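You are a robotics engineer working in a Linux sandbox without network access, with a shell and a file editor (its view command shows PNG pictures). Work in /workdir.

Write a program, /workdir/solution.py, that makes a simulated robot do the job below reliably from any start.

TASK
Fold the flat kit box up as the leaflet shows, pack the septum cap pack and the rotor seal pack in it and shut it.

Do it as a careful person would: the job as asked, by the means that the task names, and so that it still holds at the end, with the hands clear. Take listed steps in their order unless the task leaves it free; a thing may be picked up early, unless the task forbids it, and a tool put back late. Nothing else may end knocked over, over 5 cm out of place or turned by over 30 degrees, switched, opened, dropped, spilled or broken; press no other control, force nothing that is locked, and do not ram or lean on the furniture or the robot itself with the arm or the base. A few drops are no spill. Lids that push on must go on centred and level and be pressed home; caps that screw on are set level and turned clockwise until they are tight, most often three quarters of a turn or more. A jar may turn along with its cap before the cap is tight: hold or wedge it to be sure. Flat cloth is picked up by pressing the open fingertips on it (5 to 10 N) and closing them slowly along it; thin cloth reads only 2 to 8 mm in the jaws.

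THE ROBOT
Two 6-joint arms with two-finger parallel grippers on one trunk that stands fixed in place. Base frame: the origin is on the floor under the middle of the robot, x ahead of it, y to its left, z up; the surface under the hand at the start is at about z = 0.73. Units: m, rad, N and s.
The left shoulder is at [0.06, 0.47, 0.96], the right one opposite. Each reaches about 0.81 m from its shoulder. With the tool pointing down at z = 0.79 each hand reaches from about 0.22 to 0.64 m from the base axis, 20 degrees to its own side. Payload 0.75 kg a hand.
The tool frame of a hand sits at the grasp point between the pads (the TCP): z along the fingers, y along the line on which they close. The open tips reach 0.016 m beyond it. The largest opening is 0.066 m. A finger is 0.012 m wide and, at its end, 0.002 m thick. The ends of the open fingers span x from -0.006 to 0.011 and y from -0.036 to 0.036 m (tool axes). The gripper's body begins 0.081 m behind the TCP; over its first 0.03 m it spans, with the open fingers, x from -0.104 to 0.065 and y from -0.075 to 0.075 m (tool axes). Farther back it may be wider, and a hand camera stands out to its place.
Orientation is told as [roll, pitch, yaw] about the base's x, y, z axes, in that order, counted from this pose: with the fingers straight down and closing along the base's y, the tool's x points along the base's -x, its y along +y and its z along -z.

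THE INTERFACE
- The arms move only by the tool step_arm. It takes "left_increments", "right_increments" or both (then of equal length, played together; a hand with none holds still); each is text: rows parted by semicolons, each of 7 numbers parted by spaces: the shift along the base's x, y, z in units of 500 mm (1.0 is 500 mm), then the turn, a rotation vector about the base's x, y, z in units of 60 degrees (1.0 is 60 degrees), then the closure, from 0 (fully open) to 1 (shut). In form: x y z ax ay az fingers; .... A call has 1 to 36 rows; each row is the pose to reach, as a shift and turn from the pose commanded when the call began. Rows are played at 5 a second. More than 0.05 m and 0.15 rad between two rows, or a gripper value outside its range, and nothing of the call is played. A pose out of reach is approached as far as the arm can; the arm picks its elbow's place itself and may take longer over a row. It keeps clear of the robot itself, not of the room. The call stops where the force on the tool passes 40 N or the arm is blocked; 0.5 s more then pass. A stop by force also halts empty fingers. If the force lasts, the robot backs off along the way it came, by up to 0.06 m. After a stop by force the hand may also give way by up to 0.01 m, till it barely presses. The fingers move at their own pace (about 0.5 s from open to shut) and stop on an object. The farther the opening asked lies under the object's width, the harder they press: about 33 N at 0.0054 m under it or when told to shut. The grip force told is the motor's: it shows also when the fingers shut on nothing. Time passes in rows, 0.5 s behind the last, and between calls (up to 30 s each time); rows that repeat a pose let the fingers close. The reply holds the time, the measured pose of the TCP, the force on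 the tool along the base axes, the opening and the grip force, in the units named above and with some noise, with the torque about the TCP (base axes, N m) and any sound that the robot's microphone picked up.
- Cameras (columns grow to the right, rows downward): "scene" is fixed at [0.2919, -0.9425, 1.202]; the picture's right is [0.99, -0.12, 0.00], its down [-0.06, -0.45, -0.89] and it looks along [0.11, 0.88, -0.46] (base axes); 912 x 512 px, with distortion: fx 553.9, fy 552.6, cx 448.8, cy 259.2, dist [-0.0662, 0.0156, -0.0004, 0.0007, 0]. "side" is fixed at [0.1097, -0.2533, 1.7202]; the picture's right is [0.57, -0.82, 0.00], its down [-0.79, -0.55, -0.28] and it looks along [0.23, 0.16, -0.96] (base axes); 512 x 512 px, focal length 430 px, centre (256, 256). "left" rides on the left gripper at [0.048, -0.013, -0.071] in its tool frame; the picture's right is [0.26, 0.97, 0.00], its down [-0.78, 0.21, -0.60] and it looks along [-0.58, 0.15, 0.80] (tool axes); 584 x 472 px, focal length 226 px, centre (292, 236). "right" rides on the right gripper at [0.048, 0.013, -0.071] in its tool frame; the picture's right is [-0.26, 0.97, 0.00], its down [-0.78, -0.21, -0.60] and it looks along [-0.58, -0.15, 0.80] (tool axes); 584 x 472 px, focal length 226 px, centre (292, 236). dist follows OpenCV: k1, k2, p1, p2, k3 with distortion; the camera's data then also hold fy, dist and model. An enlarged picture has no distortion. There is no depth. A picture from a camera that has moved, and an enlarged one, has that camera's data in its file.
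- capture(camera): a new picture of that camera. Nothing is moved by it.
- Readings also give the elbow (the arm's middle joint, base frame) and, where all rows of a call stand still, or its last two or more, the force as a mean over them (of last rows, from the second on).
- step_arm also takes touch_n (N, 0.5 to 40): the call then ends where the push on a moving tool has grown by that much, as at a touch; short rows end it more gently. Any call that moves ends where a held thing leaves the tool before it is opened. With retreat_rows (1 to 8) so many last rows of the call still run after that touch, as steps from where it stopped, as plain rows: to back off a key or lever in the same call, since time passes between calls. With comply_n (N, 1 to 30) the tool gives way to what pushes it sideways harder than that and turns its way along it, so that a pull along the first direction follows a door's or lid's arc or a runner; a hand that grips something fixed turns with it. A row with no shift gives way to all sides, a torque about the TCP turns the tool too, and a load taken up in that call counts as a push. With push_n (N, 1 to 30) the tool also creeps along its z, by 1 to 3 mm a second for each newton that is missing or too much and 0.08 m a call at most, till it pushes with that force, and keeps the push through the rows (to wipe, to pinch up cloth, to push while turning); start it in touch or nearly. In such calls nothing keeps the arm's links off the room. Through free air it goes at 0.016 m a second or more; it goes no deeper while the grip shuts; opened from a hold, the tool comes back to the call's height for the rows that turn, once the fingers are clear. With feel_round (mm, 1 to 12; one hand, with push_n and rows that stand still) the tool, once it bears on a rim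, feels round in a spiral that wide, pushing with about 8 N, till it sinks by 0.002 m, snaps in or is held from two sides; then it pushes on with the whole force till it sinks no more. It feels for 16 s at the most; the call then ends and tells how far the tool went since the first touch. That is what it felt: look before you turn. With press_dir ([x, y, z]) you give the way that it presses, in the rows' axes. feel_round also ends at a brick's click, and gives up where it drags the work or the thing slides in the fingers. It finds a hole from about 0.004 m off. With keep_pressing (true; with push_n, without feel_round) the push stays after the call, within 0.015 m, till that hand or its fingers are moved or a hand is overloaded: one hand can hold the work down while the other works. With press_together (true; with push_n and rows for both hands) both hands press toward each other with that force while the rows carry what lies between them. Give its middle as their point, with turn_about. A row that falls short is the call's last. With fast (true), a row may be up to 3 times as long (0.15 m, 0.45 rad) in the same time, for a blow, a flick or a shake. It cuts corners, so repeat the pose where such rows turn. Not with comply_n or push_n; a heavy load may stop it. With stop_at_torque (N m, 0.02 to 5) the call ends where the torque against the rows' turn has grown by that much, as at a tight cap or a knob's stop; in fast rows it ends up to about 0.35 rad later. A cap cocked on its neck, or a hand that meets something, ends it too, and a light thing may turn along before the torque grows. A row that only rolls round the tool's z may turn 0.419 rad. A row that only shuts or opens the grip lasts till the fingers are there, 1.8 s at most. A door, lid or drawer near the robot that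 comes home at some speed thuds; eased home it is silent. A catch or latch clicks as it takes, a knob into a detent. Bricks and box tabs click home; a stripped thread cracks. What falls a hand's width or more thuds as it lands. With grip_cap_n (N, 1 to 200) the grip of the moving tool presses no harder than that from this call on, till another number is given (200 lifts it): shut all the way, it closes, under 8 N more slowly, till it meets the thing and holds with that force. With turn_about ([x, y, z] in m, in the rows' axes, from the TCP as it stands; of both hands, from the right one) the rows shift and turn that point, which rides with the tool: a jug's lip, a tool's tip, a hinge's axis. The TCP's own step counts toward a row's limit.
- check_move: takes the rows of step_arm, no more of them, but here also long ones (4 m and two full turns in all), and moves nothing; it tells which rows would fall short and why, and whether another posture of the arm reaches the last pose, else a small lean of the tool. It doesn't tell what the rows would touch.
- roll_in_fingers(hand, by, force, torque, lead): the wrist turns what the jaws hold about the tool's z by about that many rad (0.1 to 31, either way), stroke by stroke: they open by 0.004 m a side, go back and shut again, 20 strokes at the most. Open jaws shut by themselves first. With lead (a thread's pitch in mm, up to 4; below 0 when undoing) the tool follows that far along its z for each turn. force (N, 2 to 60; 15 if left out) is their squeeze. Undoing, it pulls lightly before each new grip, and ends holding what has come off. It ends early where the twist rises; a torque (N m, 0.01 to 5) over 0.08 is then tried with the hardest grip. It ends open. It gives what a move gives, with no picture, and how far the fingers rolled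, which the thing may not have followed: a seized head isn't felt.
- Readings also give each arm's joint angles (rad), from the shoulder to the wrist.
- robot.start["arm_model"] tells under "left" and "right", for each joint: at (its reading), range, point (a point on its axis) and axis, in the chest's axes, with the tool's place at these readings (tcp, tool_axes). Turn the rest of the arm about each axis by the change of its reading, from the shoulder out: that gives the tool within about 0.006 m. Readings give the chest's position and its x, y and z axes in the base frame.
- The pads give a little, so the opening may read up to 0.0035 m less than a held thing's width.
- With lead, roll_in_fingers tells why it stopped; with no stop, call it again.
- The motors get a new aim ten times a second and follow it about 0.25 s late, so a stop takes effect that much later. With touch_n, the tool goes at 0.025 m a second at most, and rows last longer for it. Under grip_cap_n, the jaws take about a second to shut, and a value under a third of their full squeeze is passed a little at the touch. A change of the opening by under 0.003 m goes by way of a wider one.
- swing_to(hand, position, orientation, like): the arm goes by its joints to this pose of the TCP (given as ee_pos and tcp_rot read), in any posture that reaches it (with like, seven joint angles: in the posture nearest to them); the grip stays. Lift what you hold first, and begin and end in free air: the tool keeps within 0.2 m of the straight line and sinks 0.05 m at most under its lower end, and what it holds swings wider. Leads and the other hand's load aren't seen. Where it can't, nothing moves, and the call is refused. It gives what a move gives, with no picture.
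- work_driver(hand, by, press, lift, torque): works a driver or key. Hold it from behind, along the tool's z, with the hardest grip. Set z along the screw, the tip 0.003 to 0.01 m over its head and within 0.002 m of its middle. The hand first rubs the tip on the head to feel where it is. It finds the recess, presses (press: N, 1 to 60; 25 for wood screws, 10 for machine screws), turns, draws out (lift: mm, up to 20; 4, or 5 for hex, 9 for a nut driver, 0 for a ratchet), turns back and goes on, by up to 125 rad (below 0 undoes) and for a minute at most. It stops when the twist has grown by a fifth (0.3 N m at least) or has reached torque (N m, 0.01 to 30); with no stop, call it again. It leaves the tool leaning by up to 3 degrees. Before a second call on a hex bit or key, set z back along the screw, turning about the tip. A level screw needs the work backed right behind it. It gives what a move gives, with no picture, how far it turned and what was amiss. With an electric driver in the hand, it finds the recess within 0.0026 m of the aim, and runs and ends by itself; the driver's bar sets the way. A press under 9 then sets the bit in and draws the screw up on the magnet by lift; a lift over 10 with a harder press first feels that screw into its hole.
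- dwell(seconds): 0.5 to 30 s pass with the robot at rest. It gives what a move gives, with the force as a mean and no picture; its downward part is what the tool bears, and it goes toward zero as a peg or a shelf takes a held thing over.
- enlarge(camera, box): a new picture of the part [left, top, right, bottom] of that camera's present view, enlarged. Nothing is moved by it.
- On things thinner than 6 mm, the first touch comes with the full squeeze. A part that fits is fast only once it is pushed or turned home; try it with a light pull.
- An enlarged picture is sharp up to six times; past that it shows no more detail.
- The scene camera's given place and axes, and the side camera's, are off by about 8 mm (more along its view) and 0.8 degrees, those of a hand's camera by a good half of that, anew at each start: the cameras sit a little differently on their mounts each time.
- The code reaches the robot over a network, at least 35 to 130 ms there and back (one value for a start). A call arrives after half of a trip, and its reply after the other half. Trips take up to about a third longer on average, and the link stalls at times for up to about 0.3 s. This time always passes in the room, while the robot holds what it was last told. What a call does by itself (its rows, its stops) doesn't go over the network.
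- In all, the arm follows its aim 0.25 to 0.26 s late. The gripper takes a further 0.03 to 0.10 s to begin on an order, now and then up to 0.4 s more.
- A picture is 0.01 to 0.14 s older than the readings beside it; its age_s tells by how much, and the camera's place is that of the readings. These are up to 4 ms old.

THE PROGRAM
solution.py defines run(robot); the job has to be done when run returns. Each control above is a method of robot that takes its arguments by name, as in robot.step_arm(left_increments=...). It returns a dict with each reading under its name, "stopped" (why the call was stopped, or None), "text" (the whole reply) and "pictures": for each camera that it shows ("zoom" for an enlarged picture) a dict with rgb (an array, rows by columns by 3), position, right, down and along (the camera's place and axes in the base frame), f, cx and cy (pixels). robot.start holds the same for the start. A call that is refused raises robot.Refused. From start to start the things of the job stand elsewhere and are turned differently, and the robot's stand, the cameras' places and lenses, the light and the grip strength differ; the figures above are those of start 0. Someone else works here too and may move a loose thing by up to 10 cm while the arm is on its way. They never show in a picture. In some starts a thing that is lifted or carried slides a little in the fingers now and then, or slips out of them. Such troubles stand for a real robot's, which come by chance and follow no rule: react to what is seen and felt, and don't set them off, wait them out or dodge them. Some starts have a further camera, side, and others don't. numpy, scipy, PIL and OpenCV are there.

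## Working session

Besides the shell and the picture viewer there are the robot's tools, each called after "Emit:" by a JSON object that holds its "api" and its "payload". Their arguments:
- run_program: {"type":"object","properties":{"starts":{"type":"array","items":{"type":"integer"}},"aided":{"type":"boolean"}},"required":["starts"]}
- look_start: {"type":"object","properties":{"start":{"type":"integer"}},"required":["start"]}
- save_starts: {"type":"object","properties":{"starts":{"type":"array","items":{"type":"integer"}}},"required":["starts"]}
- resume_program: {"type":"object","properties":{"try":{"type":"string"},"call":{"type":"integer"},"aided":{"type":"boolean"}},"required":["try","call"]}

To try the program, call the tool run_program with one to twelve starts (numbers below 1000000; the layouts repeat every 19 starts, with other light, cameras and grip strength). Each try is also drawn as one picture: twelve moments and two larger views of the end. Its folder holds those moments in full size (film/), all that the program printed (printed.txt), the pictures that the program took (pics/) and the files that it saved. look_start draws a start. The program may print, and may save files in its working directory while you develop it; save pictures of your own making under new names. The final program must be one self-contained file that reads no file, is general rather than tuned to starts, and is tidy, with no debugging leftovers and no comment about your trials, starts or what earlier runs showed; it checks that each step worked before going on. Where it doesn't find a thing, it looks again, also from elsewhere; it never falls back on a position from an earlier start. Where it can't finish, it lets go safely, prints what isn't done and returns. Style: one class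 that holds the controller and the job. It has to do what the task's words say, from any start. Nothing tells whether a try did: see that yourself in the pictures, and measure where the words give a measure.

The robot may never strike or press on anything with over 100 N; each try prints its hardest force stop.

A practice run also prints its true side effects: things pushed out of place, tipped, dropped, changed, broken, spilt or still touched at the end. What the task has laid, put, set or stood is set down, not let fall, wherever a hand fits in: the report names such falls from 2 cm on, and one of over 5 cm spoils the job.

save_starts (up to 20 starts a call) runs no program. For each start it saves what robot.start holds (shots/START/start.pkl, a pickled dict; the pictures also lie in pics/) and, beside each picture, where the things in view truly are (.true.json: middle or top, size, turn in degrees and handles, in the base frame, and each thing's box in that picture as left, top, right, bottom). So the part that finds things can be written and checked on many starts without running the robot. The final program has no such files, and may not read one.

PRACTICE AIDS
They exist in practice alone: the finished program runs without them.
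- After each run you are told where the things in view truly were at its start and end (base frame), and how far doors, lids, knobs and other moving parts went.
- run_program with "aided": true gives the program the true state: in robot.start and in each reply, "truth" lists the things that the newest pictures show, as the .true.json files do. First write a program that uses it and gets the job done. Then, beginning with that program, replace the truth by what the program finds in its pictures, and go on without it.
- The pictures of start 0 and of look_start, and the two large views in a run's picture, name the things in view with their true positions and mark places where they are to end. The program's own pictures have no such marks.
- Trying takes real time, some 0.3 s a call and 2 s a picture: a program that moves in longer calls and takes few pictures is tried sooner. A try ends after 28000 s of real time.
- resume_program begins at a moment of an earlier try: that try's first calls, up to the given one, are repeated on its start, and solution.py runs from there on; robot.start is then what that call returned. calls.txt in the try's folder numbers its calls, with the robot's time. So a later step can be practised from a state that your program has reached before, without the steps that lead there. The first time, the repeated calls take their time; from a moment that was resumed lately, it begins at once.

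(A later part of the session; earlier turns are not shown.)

View /workdir/tmp/a.png

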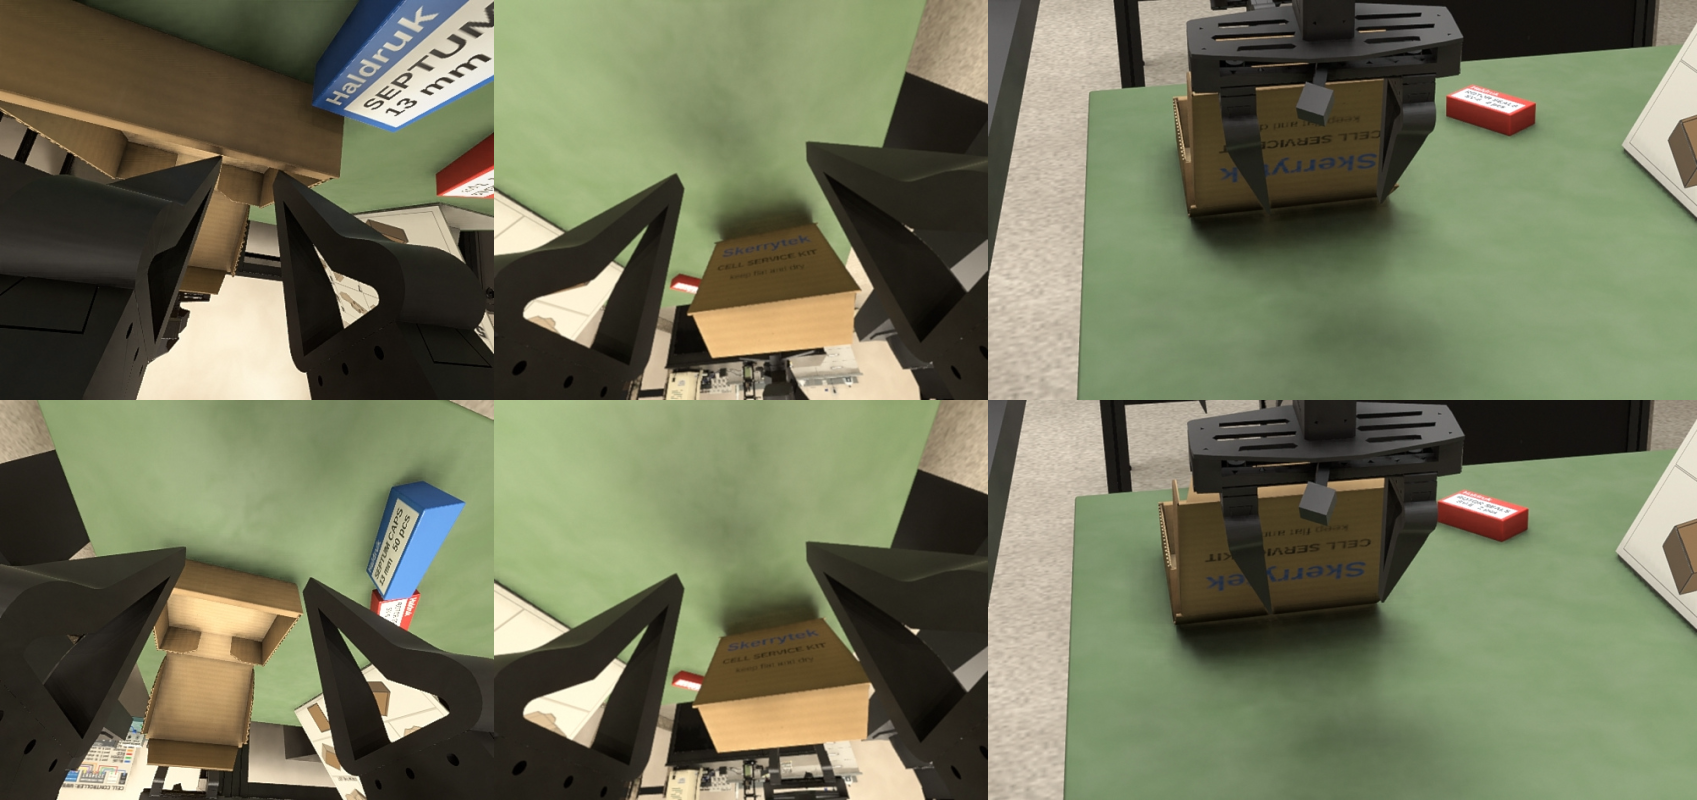

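```bash
cd /workdir && wc -l src/*.py dev/aid.py dev/vis.py && cat src/head.py && cat src/sight.py
```

```text
  220 src/arms.py
  180 src/head.py
  454 src/sight.py
  471 src/steps.py
  123 dev/aid.py
   67 dev/vis.py
 1515 total
"""Folds the flat kit box, packs it and shuts it.

Lengths are in mm, angles in degrees (joints in rad), forces in N. The world frame is the
robot's base frame with z counted from the table. The box frame lies in the middle of the box's
floor, with x toward the far side wall and y toward the front wall. A "way" is a dict with any
of: p (middle of the fingertips), R (tool axes), gap (opening), force (wrench that the hand is
to exert), speed (mm/s) and rows (least duration).
"""
from functools import partial
from itertools import permutations

import cv2
import numpy as np
from scipy import ndimage
from scipy.optimize import least_squares
from scipy.spatial.transform import Rotation

HANDS = ("left", "right")
TABLE = np.array([0.0, 0.0, 730.0])
UP = np.array([0.0, 0.0, 1.0])

# The arms.
SIDE = {"left": 1, "right": -1}
SHOULDER = {hand: np.array([60.0, 470.0 * SIDE[hand], 230.0]) for hand in HANDS}
UPPER_ARM, FOREARM, ELBOW_OFFSET = np.hypot(300, 60), 300.0, np.arctan2(60, 300)
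TIP = np.array([2.5, 0.0, 16.0])                    # fingertips from the TCP
WRIST_TO_TIP = TIP + [0, 0, 199.7]
TOOL_DOWN = np.diag([-1.0, 1.0, -1.0])
LOWEST = np.array([-3.0, -1.76, 0.4, -3.0, 0.25, -3.0])
HIGHEST = np.array([3.0, 1.17, 3.05, 3.0, 2.15, 3.0])
STIFFNESS = np.array([43, 265, 227, 78, 37, 10.4]) * 1000.0     # N mm / rad
DEAD_BAND = np.array([2, 11, 10, 4, 6, 4]) / 1000.0             # rad lost to friction
OPEN, GAP_STEP = 66.0, 3.25                         # smaller steps would open the jaws first
HAND_HULL = np.array([(x, side * y, -z) for side in (1, -1) for x, y, z in (
    (25, 75, 88), (-25, 75, 88), (25, 75, 125), (-25, 75, 125), (65, 28, 85), (-110, 23, 113))])
PLATFORM_X, PLATFORM_Z = 196.0, 120.0               # the robot's own stand, with a margin
# Likely size of an arm's errors: joint zeros, camera shift and turn, shoulder shift and tilt.
ARM_ERRORS = np.r_[0.03, 0.012, 0.012, [0.05] * 3, [4.0] * 3, [0.008] * 3, [5.0] * 3, [0.008] * 2]

# The blank: for each panel its parent, a point of its hinge, its outward way and its outline.
CARD = 3.0


def mirrored(half):
    return half + [(-x, y) for x, y in half[::-1]]


PANELS = {
    "floor": (None, (0, 0), (0, 0), mirrored([(81.5, -71.7), (81.5, 71.6)])),
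    "front wall": ("floor", (0, 71.6), (0, 1), mirrored([(81.5, 71.6), (83, 78), (83, 119.8)])),
    "wall top": ("front wall", (0, 119.8), (0, 1), mirrored([(78.5, 119.8), (78.5, 126.3)])),
    "inner wall": ("wall top", (0, 126.3), (0, 1), mirrored(
        [(78.5, 126.3), (76, 173), (63, 173), (60.5, 176), (29, 176), (27, 173)])),
    "back wall": ("floor", (0, -71.7), (0, -1), mirrored([(81, -119.5), (81, -71.7)])),
    "lid": ("back wall", (0, -119.5), (0, -1), mirrored([(77, -252.4), (77, -119.5)])),
    "flap": ("lid", (0, -252.4), (0, -1), mirrored([(60, -291), (71.5, -252.4)])),
}
for end, sign in (("far", 1), ("near", -1)):
    for part, parent, hinge, outward, outline in (
        ("side", "floor", (81.5, -32), (1, 0),
         [(81.5, -68.2), (129.3, -68.2), (129.3, 68.2), (81.5, 68.2)]),
        ("front ear", f"{end} side", (106, 68.2), (0, 1),
         [(84.5, 68.2), (127.5, 68.2), (127.5, 108.5), (118, 128), (84.5, 128)]),
        ("back ear", f"{end} side", (106, -68.2), (0, -1),
         [(84.5, -123), (117.5, -123), (127.5, -103), (127.5, -68.2), (84.5, -68.2)]),
        ("wing", "lid", (76.7, -200), (1, 0),
         [(76.7, -245), (116, -230), (116, -169), (108, -153), (100, -141.5), (91, -132),
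          (83, -126.5), (76.7, -126)]),
    ):
        PANELS[f"{end} {part}"] = (parent, (sign * hinge[0], hinge[1]),
                                   (sign * outward[0], outward[1]),
                                   [(sign * x, y) for x, y in outline][::sign])
# From hinge to free edge, for the panels that have to be raised off the table.
WIDTH = {"far side": 47.8, "near side": 47.8, "far wing": 39.3, "near wing": 39.3,
         "flap": 38.6, "inner wall": 46.7}

# The packs: length, width and height, and their places in the box.
PACKS = {"septum cap pack": (90, 48, 24), "rotor seal pack": (78, 42, 22)}
PACK_PLACE = {"septum cap pack": 30.0, "rotor seal pack": -32.0}


def sin(angle):
    return np.sin(np.radians(angle))


def cos(angle):
    return np.cos(np.radians(angle))


def wrapped(angle, period=360.0):
    return (angle + period / 2) % period - period / 2


def rotation(vector):
    return cv2.Rodrigues(np.array(vector, float))[0]


def rotation_vector(matrix):
    return Rotation.from_matrix(matrix).as_rotvec()


def about_z(rad):
    c, s = np.cos(rad), np.sin(rad)
    return np.array([[c, -s, 0], [s, c, 0], [0, 0, 1]])


def about_y(rad):
    c, s = np.cos(rad), np.sin(rad)
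    return np.array([[c, 0, s], [0, 1, 0], [-s, 0, c]])


def yawed(angle):
    return about_z(np.radians(angle))


def placed(frame, points):
    """Points of a frame (x, y, yaw) on the table, in the world."""
    return np.asarray(points, float) @ yawed(frame[2]).T + [frame[0], frame[1], 0]


def carried(way, frame, goal):
    """The way as it is once the frame has gone to the goal and taken it along."""
    turn = yawed(goal[2] - frame[2])
    return dict(way, p=turn @ (way["p"] - [*frame[:2], 0]) + [*goal[:2], 0], R=turn @ way["R"])


def between(keys, step):
    """Tuples of values from key to key, at most a step apart."""
    keys = np.array(keys, float)
    values = [keys[0]]
    for a, b in zip(keys, keys[1:]):
        values += list(np.linspace(a, b, int(np.ceil(np.abs(b - a).max() / step)) + 1)[1:])
    return values


def free_edge(width, angle):
    """Lower corner of a raised panel's free edge: distance beyond the hinge, and height."""
    return np.array([width * cos(angle) + CARD / 2 * sin(angle),
                     width * sin(angle) + CARD / 2 * (1 - cos(angle))])


def forward(hand, q, errors=np.zeros(17)):
    """Fingertip place and tool axes at these joint readings."""
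    q, turn = q + errors[:6], -SIDE[hand]
    waist = about_z(turn * q[0])
    forearm = waist @ about_y(q[1] + q[2])
    R = forearm @ about_z(turn * q[3]) @ about_y(q[4]) @ about_z(turn * q[5])
    p = (waist @ about_y(q[1] + ELBOW_OFFSET)[:, 2] * UPPER_ARM + forearm[:, 2] * FOREARM
         + R @ WRIST_TO_TIP)
    tilt = rotation([*errors[15:17], 0])
    return SHOULDER[hand] + errors[12:15] + tilt @ p, tilt @ R


def inverse(hand, p, R, errors):
    """Joint readings for this fingertip place and these tool axes; None if out of reach."""
    tilt, turn = rotation([*errors[15:17], 0]), -SIDE[hand]
    R = tilt.T @ R
    wrist = tilt.T @ (p - errors[12:15] - SHOULDER[hand]) - R @ WRIST_TO_TIP
    c = (wrist @ wrist - UPPER_ARM ** 2 - FOREARM ** 2) / (2 * UPPER_ARM * FOREARM)
    if abs(c) > 1:
        return None
    bend, waist = np.arccos(c), np.arctan2(wrist[1], wrist[0])
    upper = (np.arctan2(np.hypot(*wrist[:2]), wrist[2])
             - np.arctan2(FOREARM * np.sin(bend), UPPER_ARM + FOREARM * c))
    M = (about_z(waist) @ about_y(upper + bend)).T @ R
    return np.array([turn * waist, upper - ELBOW_OFFSET, bend + ELBOW_OFFSET,
                     turn * np.arctan2(M[1, 2], M[0, 2]), np.arccos(np.clip(M[2, 2], -1, 1)),
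                     turn * np.arctan2(M[2, 1], -M[2, 0])]) - errors[:6]


def jacobian(hand, q):
    p, R = forward(hand, q)
    moved = [forward(hand, q + step) for step in np.eye(6) * 1e-5]
    return np.array([np.r_[a - p, rotation_vector(b @ R.T)] for a, b in moved]).T / 1e-5


def sag(q):
    """How far gravity pulls the joints off their aim."""
    upper, fore = np.sin(q[1] + ELBOW_OFFSET), np.sin(q[1] + q[2])
    return np.array([0, 0.018 * upper + 0.009 * fore, 0.003 * fore, 0, 0, 0])


# ---------------------------------------------------------------------- the blank in pictures
# A "state" holds the box's x, y and yaw and then the hinge angle of every panel. A "view" is a
# picture with its camera (place, axes, f, centre) and the maps that are worked out from it.

NAMES = list(PANELS)
HINGE = {name: 3 + i for i, name in enumerate(NAMES)}      # a hinge angle's place in a state
ROUGH = np.r_[[15.0] * 3, [0.06] * 3]                      # a camera's slack before calibration
ERRORS = {"left": ARM_ERRORS, "right": ARM_ERRORS, "scene": np.r_[[9.0] * 3, [0.014] * 3]}
DIRECTIONS = 8                                             # bins for the direction of edges


def rise(value, low, high):
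    return np.clip((value - low) / (high - low), 0, 1)


def blurred(image, sigma):
    return cv2.GaussianBlur(image, (0, 0), sigma)


def pixel(image, uv):
    """Values of a map at picture coordinates, interpolated; 0 outside."""
    flat = (uv - 0.5).astype(np.float32).reshape(-1, uv.shape[-2], 2)
    return cv2.remap(image, flat, None, cv2.INTER_LINEAR).reshape(uv.shape[:-1] + image.shape[2:])


def panel_at(points):
    """Number of the panel that covers each point of the flat blank; -1 for none."""
    cells = np.clip(points + [140, 300], 0, [279, 489]).astype(np.int16)
    return PANEL_MAP[cells[..., 1], cells[..., 0]]


def draw_panel_map():
    image = np.full((490, 280), -1, np.int8)
    for i, (*_, outline) in enumerate(PANELS.values()):
        corners = np.round((np.array(outline) + [139.5, 299.5]) * 16).astype(np.int32)
        cv2.fillPoly(image, [corners], i, shift=4)
    return image


def sample_edges(step):
    """Points along all outlines: panel, place, outward way and the hinge there (0 for none)."""
    slots = [(0, [(x, 63), (x, 68), (x + 37, 68), (x + 37, 63)]) for x in (-63, 26)]
    rows = []
    for i, outline in list(enumerate(panel[3] for panel in PANELS.values())) + slots:
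        for a, b in zip(np.array(outline, float), np.roll(outline, -1, 0)):
            length = np.linalg.norm(b - a)
            out, count = np.array([b[1] - a[1], a[0] - b[0]]) / length, round(length / step)
            for part in (np.arange(count) + 0.5) / max(count, 1):
                point = a + (b - a) * part
                other = panel_at(point + 1.4 * out)
                joined = other >= 0 and PANELS[NAMES[max(i, other)]][0] == NAMES[min(i, other)]
                rows.append((i, *point, 0, *out, 0, max(i, other) if joined else 0))
    rows = np.array(rows, np.float32)
    return rows[:, 0].astype(int), rows[:, 1:4], rows[:, 4:7], rows[:, 7].astype(int)


PANEL_MAP = draw_panel_map()
OUTSIDE = sum(sign * ndimage.distance_transform_edt(np.pad(PANEL_MAP + 1, 200).astype(bool) == (sign < 0))
              for sign in (1, -1))                         # distance from the blank's outline
COARSE_EDGES, FINE_EDGES = sample_edges(13), sample_edges(5)


def panel_frames(states):
    """Axes and origins that take the flat blank's points to the world: per state and panel."""
    angles = np.radians(states[:, 2:]).astype(np.float32)
    axes = np.zeros((len(states), len(NAMES), 3, 3), np.float32)
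    origins = np.zeros((len(states), len(NAMES), 3), np.float32)
    for i, (parent, hinge, outward, _) in enumerate(PANELS.values()):
        spin = np.cross(np.eye(3), np.cross([*outward, 0], UP) if parent else UP)
        angle = angles[:, i + 1 if parent else 0, None, None]
        turn = np.eye(3) + np.sin(angle) * spin + (1 - np.cos(angle)) * (spin @ spin)
        if parent:
            j, pivot = NAMES.index(parent), np.float32([*hinge, 0])
            axes[:, i] = axes[:, j] @ turn
            origins[:, i] = origins[:, j] + (axes[:, j] - axes[:, i]) @ pivot
        else:
            axes[:, i], origins[:, i, :2], origins[:, i, 2] = turn, states[:, :2], CARD / 2
    return axes, origins


def edge_points(states, edges, eye):
    """Edge samples on the faces that are turned to the eye: their places, their outward ways and
    their faces' normals, per state."""
    panels, points, outs, hinges = edges
    axes, origins = (part[:, panels] for part in panel_frames(states))
    place = np.einsum("npij,pj->npi", axes, points) + origins
    out = np.einsum("npij,pj->npi", axes, outs)
    face = np.sign(np.einsum("npi,npi->np", np.float32(eye) - place, axes[..., 2]))[..., None]
    mitre = np.tan(np.radians(np.clip(states[:, 3 + hinges, None], -100, 100), dtype="f") / 2)
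    return place + CARD / 2 * face * (axes[..., 2] - mitre * out), out, face * axes[..., 2]


def in_sight(states, edges, places, eye):
    """Whether each edge sample is an edge at all, and no other panel hides it from the eye."""
    panels, _, _, hinges = edges
    seen = (hinges == 0) | (np.abs(states[:, 3 + hinges]) > 25)
    axes, origins = panel_frames(states)
    for i in range(1, len(NAMES)):
        local = (places - origins[:, i, None]) @ axes[:, i]
        source = (np.float32(eye) - origins[:, i, None]) @ axes[:, i]
        n, p = np.nonzero(seen & (local[..., 2] * np.sign(source[..., 2]) < -0.5) & (panels != i))
        a, b = local[n, p], source[n, 0]
        seen[n, p] = panel_at(a[:, :2] + (b - a)[:, :2] * (a[:, 2:] / (a - b)[:, 2:])) != i
    return seen


def project(view, points):
    local = (points - np.float32(view["place"])) @ np.float32(view["axes"])
    return local[..., :2] * (view["f"] / np.maximum(local[..., 2:], 1)) + np.float32(view["centre"])


def nudged(view, change):
    """The view with its camera shifted and turned a little."""
    return dict(view, place=view["place"] + change[:3], axes=rotation(change[3:]) @ view["axes"])


def read_picture(picture):
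    """Maps of a picture: tone (brightness and two hues, counted from the table's), and how
    surely each pixel is table, card, or at least not hidden by the dark robot."""
    rgb = blurred(picture["rgb"].astype(np.float32), 0.7)
    red, green, blue = cv2.split(np.log(rgb + 5))
    tone = cv2.merge([green, red - green, green - blue])
    greenest = (tone[..., 2] - tone[..., 1] > 0.3) & (tone[..., 1] < 0.02) & (green > 4.2)
    if greenest.sum() < 2000:
        return None
    tone -= np.median(tone[greenest][::7], axis=0)
    light, warm, yellow = cv2.split(tone)
    glare = rise(rgb[..., 0], 238, 248) * rise(rgb[..., 2], 250, 240)
    table = rise(warm, 0.14, 0.09) * rise(yellow, -0.2, -0.14) * (1 - glare)
    card = rise(warm + yellow + 0.17 * np.minimum(light, 0), 0.12, 0.22) * rise(warm, 0.17, 0.23)
    card = np.maximum(card, glare) * rise(warm, 0.8, 0.65)
    robot = (light < -0.55) & (card < 0.5) & (table < 0.5)
    robot = cv2.morphologyEx(robot.astype(np.uint8), cv2.MORPH_OPEN, np.ones((5, 5)))
    known = 1 - cv2.dilate(robot, np.ones((7, 7))).astype(np.float32)
    return dict(tone=tone, kinds=cv2.merge([table * known, card * known, known]), f=picture["f"],
                centre=np.array([picture["cx"], picture["cy"]]))


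def edge_maps(view, spot, reach):
    """The view at a size to suit the reach (mm at the spot), with maps of how near each pixel
    is to an edge of each direction."""
    size = min(1, 0.75 * max(np.linalg.norm(view["place"] - spot), 150) / view["f"])
    shrunk = partial(cv2.resize, dsize=None, fx=size, fy=size, interpolation=cv2.INTER_AREA)
< truncated lines 334-360 >
...cell(2 * uv - inner)], kinds[cell(uv), 2]
    weight = np.minimum(np.hypot(along[..., 0], along[..., 1]) * 1.6, 1) * known
    return edge * within[..., 1] * (0.8 + 0.5 * beyond[..., 0]) - 0.25 - 0.6 * within[..., 0], weight


def subset(edges, chosen):
    return tuple(part[chosen] for part in edges)


def cover(view, states, panels):
    """How much more card than table the panels cover beside the other ones, for each state."""
    def outlines(panels):
        return [np.rint(16 * (np.clip(project(view, np.float32(PANELS[NAMES[i]][3]) @ axes[:, i, :, :2].transpose(0, 2, 1)
                                              + origins[:, i, None]), -1e4, 1e4) / 3 - 0.5)).astype(np.int32)
                for i in panels]

    axes, origins = panel_frames(states)
    gain = cv2.resize(view["kinds"] @ np.float32([-1, 1, 0]), None, fx=1 / 3, fy=1 / 3, interpolation=cv2.INTER_AREA)
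    for outline in outlines(set(range(len(NAMES))) - set(panels)):
        cv2.fillPoly(gain, outline[:1], 0, shift=4)
    sums = []
    for shapes in zip(*outlines(panels)):
        mask = np.zeros(gain.shape, np.uint8)
        for shape in shapes:
            cv2.fillPoly(mask, [shape], 1, shift=4)
        sums.append(gain[mask.view(bool)].sum())
    return np.array(sums)


def rate_folds(views, states, panels):
    """How well the edges of these panels fit the views, for each state."""
    edges, total = subset(COARSE_EDGES, np.isin(COARSE_EDGES[0], panels)), 0
    for view in views:
        places, outs, normals = edge_points(states, edges, view["place"])
        value, weight = evidence(view, places, outs, normals)
        weight *= in_sight(states, edges, places, view["place"]) * np.where(edges[3], 0.6, 1)
        total += (value * weight).sum(1) + 0.05 * cover(view, states, panels)
    return total - 1000 * (places[..., 2].min(1) < -2)


def rate_poses(views, state, shifts, panels):
    """How well these panels fit the views once the box is shifted and turned."""
    edges, total = subset(COARSE_EDGES, np.isin(COARSE_EDGES[0], panels)), 0
    turns = np.float32([yawed(turn).T for turn in shifts[:, 2]])
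    centre = np.float32([*state[:2], 0])
    centres = np.float32(centre + shifts * [1, 1, 0])[:, None]
    for view in views:
        parts = edge_points(state[None], edges, view["place"])
        places, outs, normals = (part[in_sight(state[None], edges, parts[0], view["place"])]
                                 for part in parts)
        value, weight = evidence(view, (places - centre) @ turns + centres, outs @ turns, normals @ turns)
        total += (value * weight).sum(1)
    return total


def lattice(*ranges):
    return np.stack(np.meshgrid(*ranges, indexing="ij"), -1).reshape(-1, len(ranges))


def match_edges(view, state, reach, panels):
    """Looks for each visible edge sample across its line. Gives how it moves with the state and
    the camera, how far off the edge was found, and how clear that is (all in mm there)."""
    edges, eye = subset(FINE_EDGES, np.isin(FINE_EDGES[0], panels)), view["place"]
    places = edge_points(state[None], edges, eye)[0]
    known = pixel(view["kinds"], project(view, places))[0, :, 2] > 0.5
    edges = subset(edges, in_sight(state[None], edges, places, eye)[0] & known)
    if not len(edges[0]):
        return np.zeros((0, len(state) + 6)), np.zeros(0), np.zeros(0)
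    places, outs, normals = edge_points(state + np.vstack([0 * state, 0.05 * np.eye(len(state))]), edges, eye)
    moved, place, out, normal = project(view, places), places[0], outs[0], normals[0]
    uv, scale = moved[0], view["f"] / np.linalg.norm(place - eye, axis=1)[:, None]
    along = project(view, place + np.cross(out, normal)) - uv
    length = np.linalg.norm(along, axis=1, keepdims=True) + 1e-9
    across = along[:, ::-1] * [1, -1] / length
    spread = np.sum(across * (project(view, place + out) - uv), 1, keepdims=True)
    across, scale = across * np.sign(spread), np.maximum(scale, 0.7)
    cut = np.sum(across * (project(view, place - CARD * normal) - uv), 1, keepdims=True) / scale
    offsets = np.arange(-reach, reach + 0.01, 0.25)

    def line(start):
        return uv[:, None] + (across * scale)[:, None] * (offsets + start)[..., None]

    def contrast(start):
        change = sum(pixel(view["tone"], line(start + 0.5) + side * along[:, None])
                     - pixel(view["tone"], line(start - 0.5) + side * along[:, None])
                     for side in (-1.7, 0, 1.7))
        return np.linalg.norm(change * np.float32([1, 1.5, 0.7]), axis=2) / 3

    strength = np.sqrt(contrast(0)) + 0.5 * np.sqrt(contrast(np.maximum(cut, 0) * (edges[3] == 0)[:, None]))
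    strength *= pixel(view["kinds"], line(-1.5))[..., 1] * pixel(view["kinds"], line(0))[..., 2]
    best = np.argmax(strength * np.exp(-0.3 * (offsets / reach) ** 2), 1)
    clear = rise(strength.max(1), 0.22, 0.5) * (np.abs(offsets[best]) < reach - 0.1)
    shifts = [(shifted - uv) / 0.05 for shifted in moved[1:]]
    for change in np.diag([0.1] * 3 + [0.001] * 3):
        shifts.append((project(nudged(view, change), place) - uv) / change.sum())
    clear *= np.minimum(length[:, 0] / 0.8, 1) * rise(np.abs(spread / scale)[:, 0], 0, 0.3)
    return np.sum(np.array(shifts) * across / scale, 2).T, offsets[best], clear


def refine(views, state, slack, reaches, panels=range(len(NAMES))):
    """Fits the state (known within slack) and the cameras (each within its view's "slack") to
    the edges. Gives the state, the cameras' corrections and the covariance of them all."""
    count = len(state)
    prior = np.r_[slack, np.ravel([view["slack"] for view in views])] ** -2.0
    change = np.zeros(len(prior))
    for reach in reaches:
        rows, gaps, weights = [], [], []
        for i, view in enumerate(views):
            columns = np.r_[:count, count + 6 * i:count + 6 * i + 6]
            slopes, gap, weight = match_edges(nudged(view, change[columns[count:]]),
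                                              state + change[:count], reach, panels)
            rows.append(np.zeros((len(gap), len(prior))))
            rows[-1][:, columns] = slopes
            gaps.append(gap)
            weights.append(weight)
        rows, gaps, weights = np.vstack(rows), np.concatenate(gaps), np.concatenate(weights)
        step, spread = np.zeros(len(prior)), max(reach / 4, 0.6)
        for width in (3 * spread, 2 * spread, spread, spread):
            weight = weights / (1 + ((gaps - rows @ step) / width) ** 2) ** 2 / (2 * width) ** 2
            covariance = np.linalg.inv(rows.T @ (rows * weight[:, None]) + np.diag(prior))
            step = covariance @ (rows.T @ (weight * gaps) - prior * change)
        change += step
    return state + change[:count], change[count:].reshape(-1, 6), covariance


def on_level(view, uv, height):
    """The points at this height that the pixels show; far off for those above the horizon."""
    rays = np.c_[(uv - view["centre"]) / view["f"], np.ones(len(uv))] @ view["axes"].T
    return view["place"] + rays * (height - view["place"][2]) / np.minimum(rays[:, 2:], -0.01)


def find_blank(views):
    """Rough pose of the flat blank: where its shape covers most card and least table."""
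    ground = lattice(np.arange(0, 900, 6.0), np.arange(-750, 750, 6.0), [CARD]).reshape(150, 250, 3)
    plan = sum(pixel(view["kinds"], project(view, ground)) @ np.float32([-1, 1, 0]) for view in views)
    spots, fits = lattice(*[np.arange(-300, 301, 6.0)] * 2, [0]), {}
    for yaw in range(-180, 180, 4):
        shape = np.float32(panel_at((spots @ yawed(yaw))[:, :2]) >= 0).reshape(101, 101)
        shape = 1.5 * shape - 0.5 * cv2.dilate(shape, np.ones((11, 11)))
        _, fit, _, (j, i) = cv2.minMaxLoc(cv2.filter2D(plan, -1, shape, borderType=cv2.BORDER_CONSTANT))
        fits[fit] = np.r_[ground[i, j, :2], yaw]
    return fits[max(fits)]


def lay_over(view, pose):
    """The camera's correction that lays the flat blank over the card and off the table, and the
    share of the pixels that then agree."""
    def depth(change):
        x, y, _ = ((on_level(nudged(view, change), uv, CARD) - [*pose[:2], 0]) @ yawed(pose[2])).T
        return ndimage.map_coordinates(OUTSIDE, [y + 499.5, x + 339.5], order=1, mode="nearest")

    def misfit(x):
        return np.r_[np.sqrt(np.log1p(np.maximum(depth(x * view["slack"]) * weight, 0) ** 2)), x]

    uv = lattice(*(np.arange(4.5, size, 8) for size in view["tone"].shape[1::-1]))
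    table, card, _ = pixel(view["kinds"], uv).T
    distance = np.linalg.norm(on_level(view, uv, CARD) - view["place"], axis=1)
    patch = ndimage.label(view["kinds"][..., 1] > 0.5)[0][tuple(uv.astype(int).T[::-1])]
    start = depth(np.zeros(6))
    keep = (start < 90) & ((table > 0.8) | ((card > 0.8) & np.isin(patch, patch[start < -15])))
    uv, weight = uv[keep], (np.sign(card - table) * 0.15 * view["f"] / distance)[keep]
    fit = least_squares(misfit, np.zeros(6), ftol=1e-3, max_nfev=40)
    inside = depth(fit.x * view["slack"]) < 0
    return fit.x * view["slack"], (inside & (weight > 0)).sum() / ((inside | (weight > 0)).sum() + 20)


def camera_pose(shot, errors):
    """Place and axes of the camera that took a shot, given the errors of its arm or mount."""
    if shot["camera"] not in HANDS:
        return nudged(shot["mount"], errors)
    p, R = forward(shot["camera"], shot["joints"], errors)
    mount = nudged(shot["mount"], errors[6:12])
    return dict(place=p + R @ mount["place"], axes=R @ mount["axes"])


def sighting(view, pose):
    """Where a view's camera stands in the frame of the flat blank, and how exactly that is
    known; None if the blank isn't seen well."""
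    change, agreement = lay_over(view, pose)
    if agreement < 0.75:
        return None
    view, flat = nudged(view, change), np.r_[pose, np.zeros(len(NAMES))]
    _, (change,), covariance = refine([dict(view, slack=ROUGH)], flat, 0 * flat + 1e-3, (6, 4, 2.5, 2))
    view, turn = nudged(view, change), yawed(-pose[2])
    covariance = covariance[-6:, -6:] + np.diag([0.4 ** 2] * 3 + [0.0015 ** 2] * 3) * (view["camera"] in HANDS)
    return dict({key: view[key] for key in ("camera", "joints", "mount")},
                place=turn @ (view["place"] - [*pose[:2], 0]), axes=turn @ view["axes"],
                weights=np.linalg.cholesky(np.linalg.inv(covariance)).T)


def calibrated(sightings, pose, errors):
    """The blank's pose and the errors of the arms and cameras that best explain the sightings."""
    def unpacked(x):
        pose, *parts = np.split(x * scale, np.cumsum([3] + [len(ERRORS[name]) for name in ERRORS])[:-1])
        return pose, dict(zip(ERRORS, parts))

    def misfit(x):
        (pose, errors), parts = unpacked(x), [x[3:]]
        for seen in sightings:
            camera = camera_pose(seen, errors[seen["camera"]])
            turn = camera["axes"] @ (yawed(pose[2]) @ seen["axes"]).T
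            gap = seen["weights"] @ np.r_[camera["place"] - placed(pose, seen["place"]),
                                          (turn - turn.T)[[2, 0, 1], [1, 2, 0]] / 2]
            parts.append(gap / (1 + gap @ gap / 20) ** 0.25)
        return np.concatenate(parts)

    scale = np.concatenate([[10, 10, 2], *ERRORS.values()])
    start = np.concatenate([pose, *(errors[name] for name in ERRORS)]) / scale
    return unpacked(least_squares(misfit, start, ftol=1e-3).x)


def family(names):
    """Numbers of these panels and of all that hang on them."""
    names = list(names)
    for name, (parent, *_) in PANELS.items():
        names += [name] * (parent in names)
    return [i for i, name in enumerate(NAMES) if name in names]


def list_folds():
    """For each part of the box: the hinges that move together, and the angles they can have."""
    front, bend = lattice(np.arange(0, 98, 4), np.arange(0, 186, 4)).T
    top = np.interp(bend, (0, 45, 112, 180), (0, 4, 42, 90))
    folds = {"inner wall": (("front wall", "wall top", "inner wall"), np.c_[front, top, bend - top]),
             "lid": (("back wall", "lid"), lattice(np.arange(0, 96, 4), np.arange(0, 110, 2.5)))}
    for end in ("far", "near"):
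        folds[f"{end} side"] = ((f"{end} side", f"{end} front ear", f"{end} back ear"),
                                lattice(np.arange(0, 115, 2), np.arange(-48, 1, 6))[:, [0, 1, 1]])
    for name in NAMES:
        if name.endswith(("ear", "wing", "flap")):
            folds[name] = ((name,), np.arange(-60 * name.endswith("ear"), 135, 2)[:, None])
    return folds


FOLDS = list_folds()


def refolded(views, state, part, doubt):
    """The state with the part folded as the views show it. A change has to win by the doubt."""
    names, angles = FOLDS[part]
    hinges = [HINGE[name] for name in names]
    states = np.tile(state, (len(angles) + 1, 1))
    states[1:, hinges] = angles
    change = np.abs(states - state).max(1)
    rates = rate_folds(views, states, family(names)) - doubt * rise(change, 0, 12)
    return states[np.argmax(rates)]


def fit_share(views, state):
    """The share of the edges in sight that are found where the state has them, and their number."""
    total = count = 0
    for view in views:
        places, outs, normals = edge_points(state[None], COARSE_EDGES, view["place"])
        value, weight = evidence(view, places, outs, normals)
        weight = weight * in_sight(state[None], COARSE_EDGES, places, view["place"])
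        total, count = total + (weight * (value > 0.1)).sum(), count + weight.sum()
    return total / (count + 10)


def tracked(views, state, parts, span):
    """The state that the views show, if the box has gone less than the span from the given one
    and these parts may have been folded anew; and how well it fits."""
    spot = placed(state, [0, -30, 0])
    coarse, fine = ([edge_maps(view, spot, reach) for view in views] for reach in (4, 1.6))
    moved = family(name for part in parts for name in FOLDS[part][0])
    still = [i for i in range(len(NAMES)) if i not in moved]
    steps = np.arange(-span, span + 1, 6)
    shifts = lattice(steps, steps, np.arange(-span / 4, span / 4 + 1, 3))
    state = state + np.r_[shifts[np.argmax(rate_poses(coarse, state, shifts, still))], 0 * state[3:]]
    slack = np.r_[6, 6, 3, 1e-3, np.full(len(NAMES) - 1, 1.0)]
    locked = [HINGE[n] for n in NAMES if "front" in n or "side" in n or n in ("wall top", "inner wall")] if "inner wall" not in parts and state[HINGE["wall top"]] > 75 else []
    state[locked], slack[locked] = 89.7, 1e-3
    state, changes, _ = refine(views, state, slack, (6, 4, 2.5), still)
    fine = [nudged(view, change) for view, change in zip(fine, changes)]
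    for part in parts:
        state = refolded(fine, state, part, 1)
    slack[3:] = 1.5
    slack[3] = 1e-3
    slack[3:][moved] = 2
    slack[[HINGE[name] for part in parts for name in FOLDS[part][0]]] = 5
    slack[locked] = 1e-3
    state, changes, covariance = refine(views, state, slack, (3, 2.5, 2))
    return state, fit_share(fine, state), np.sqrt(np.diag(covariance))[:18]
```

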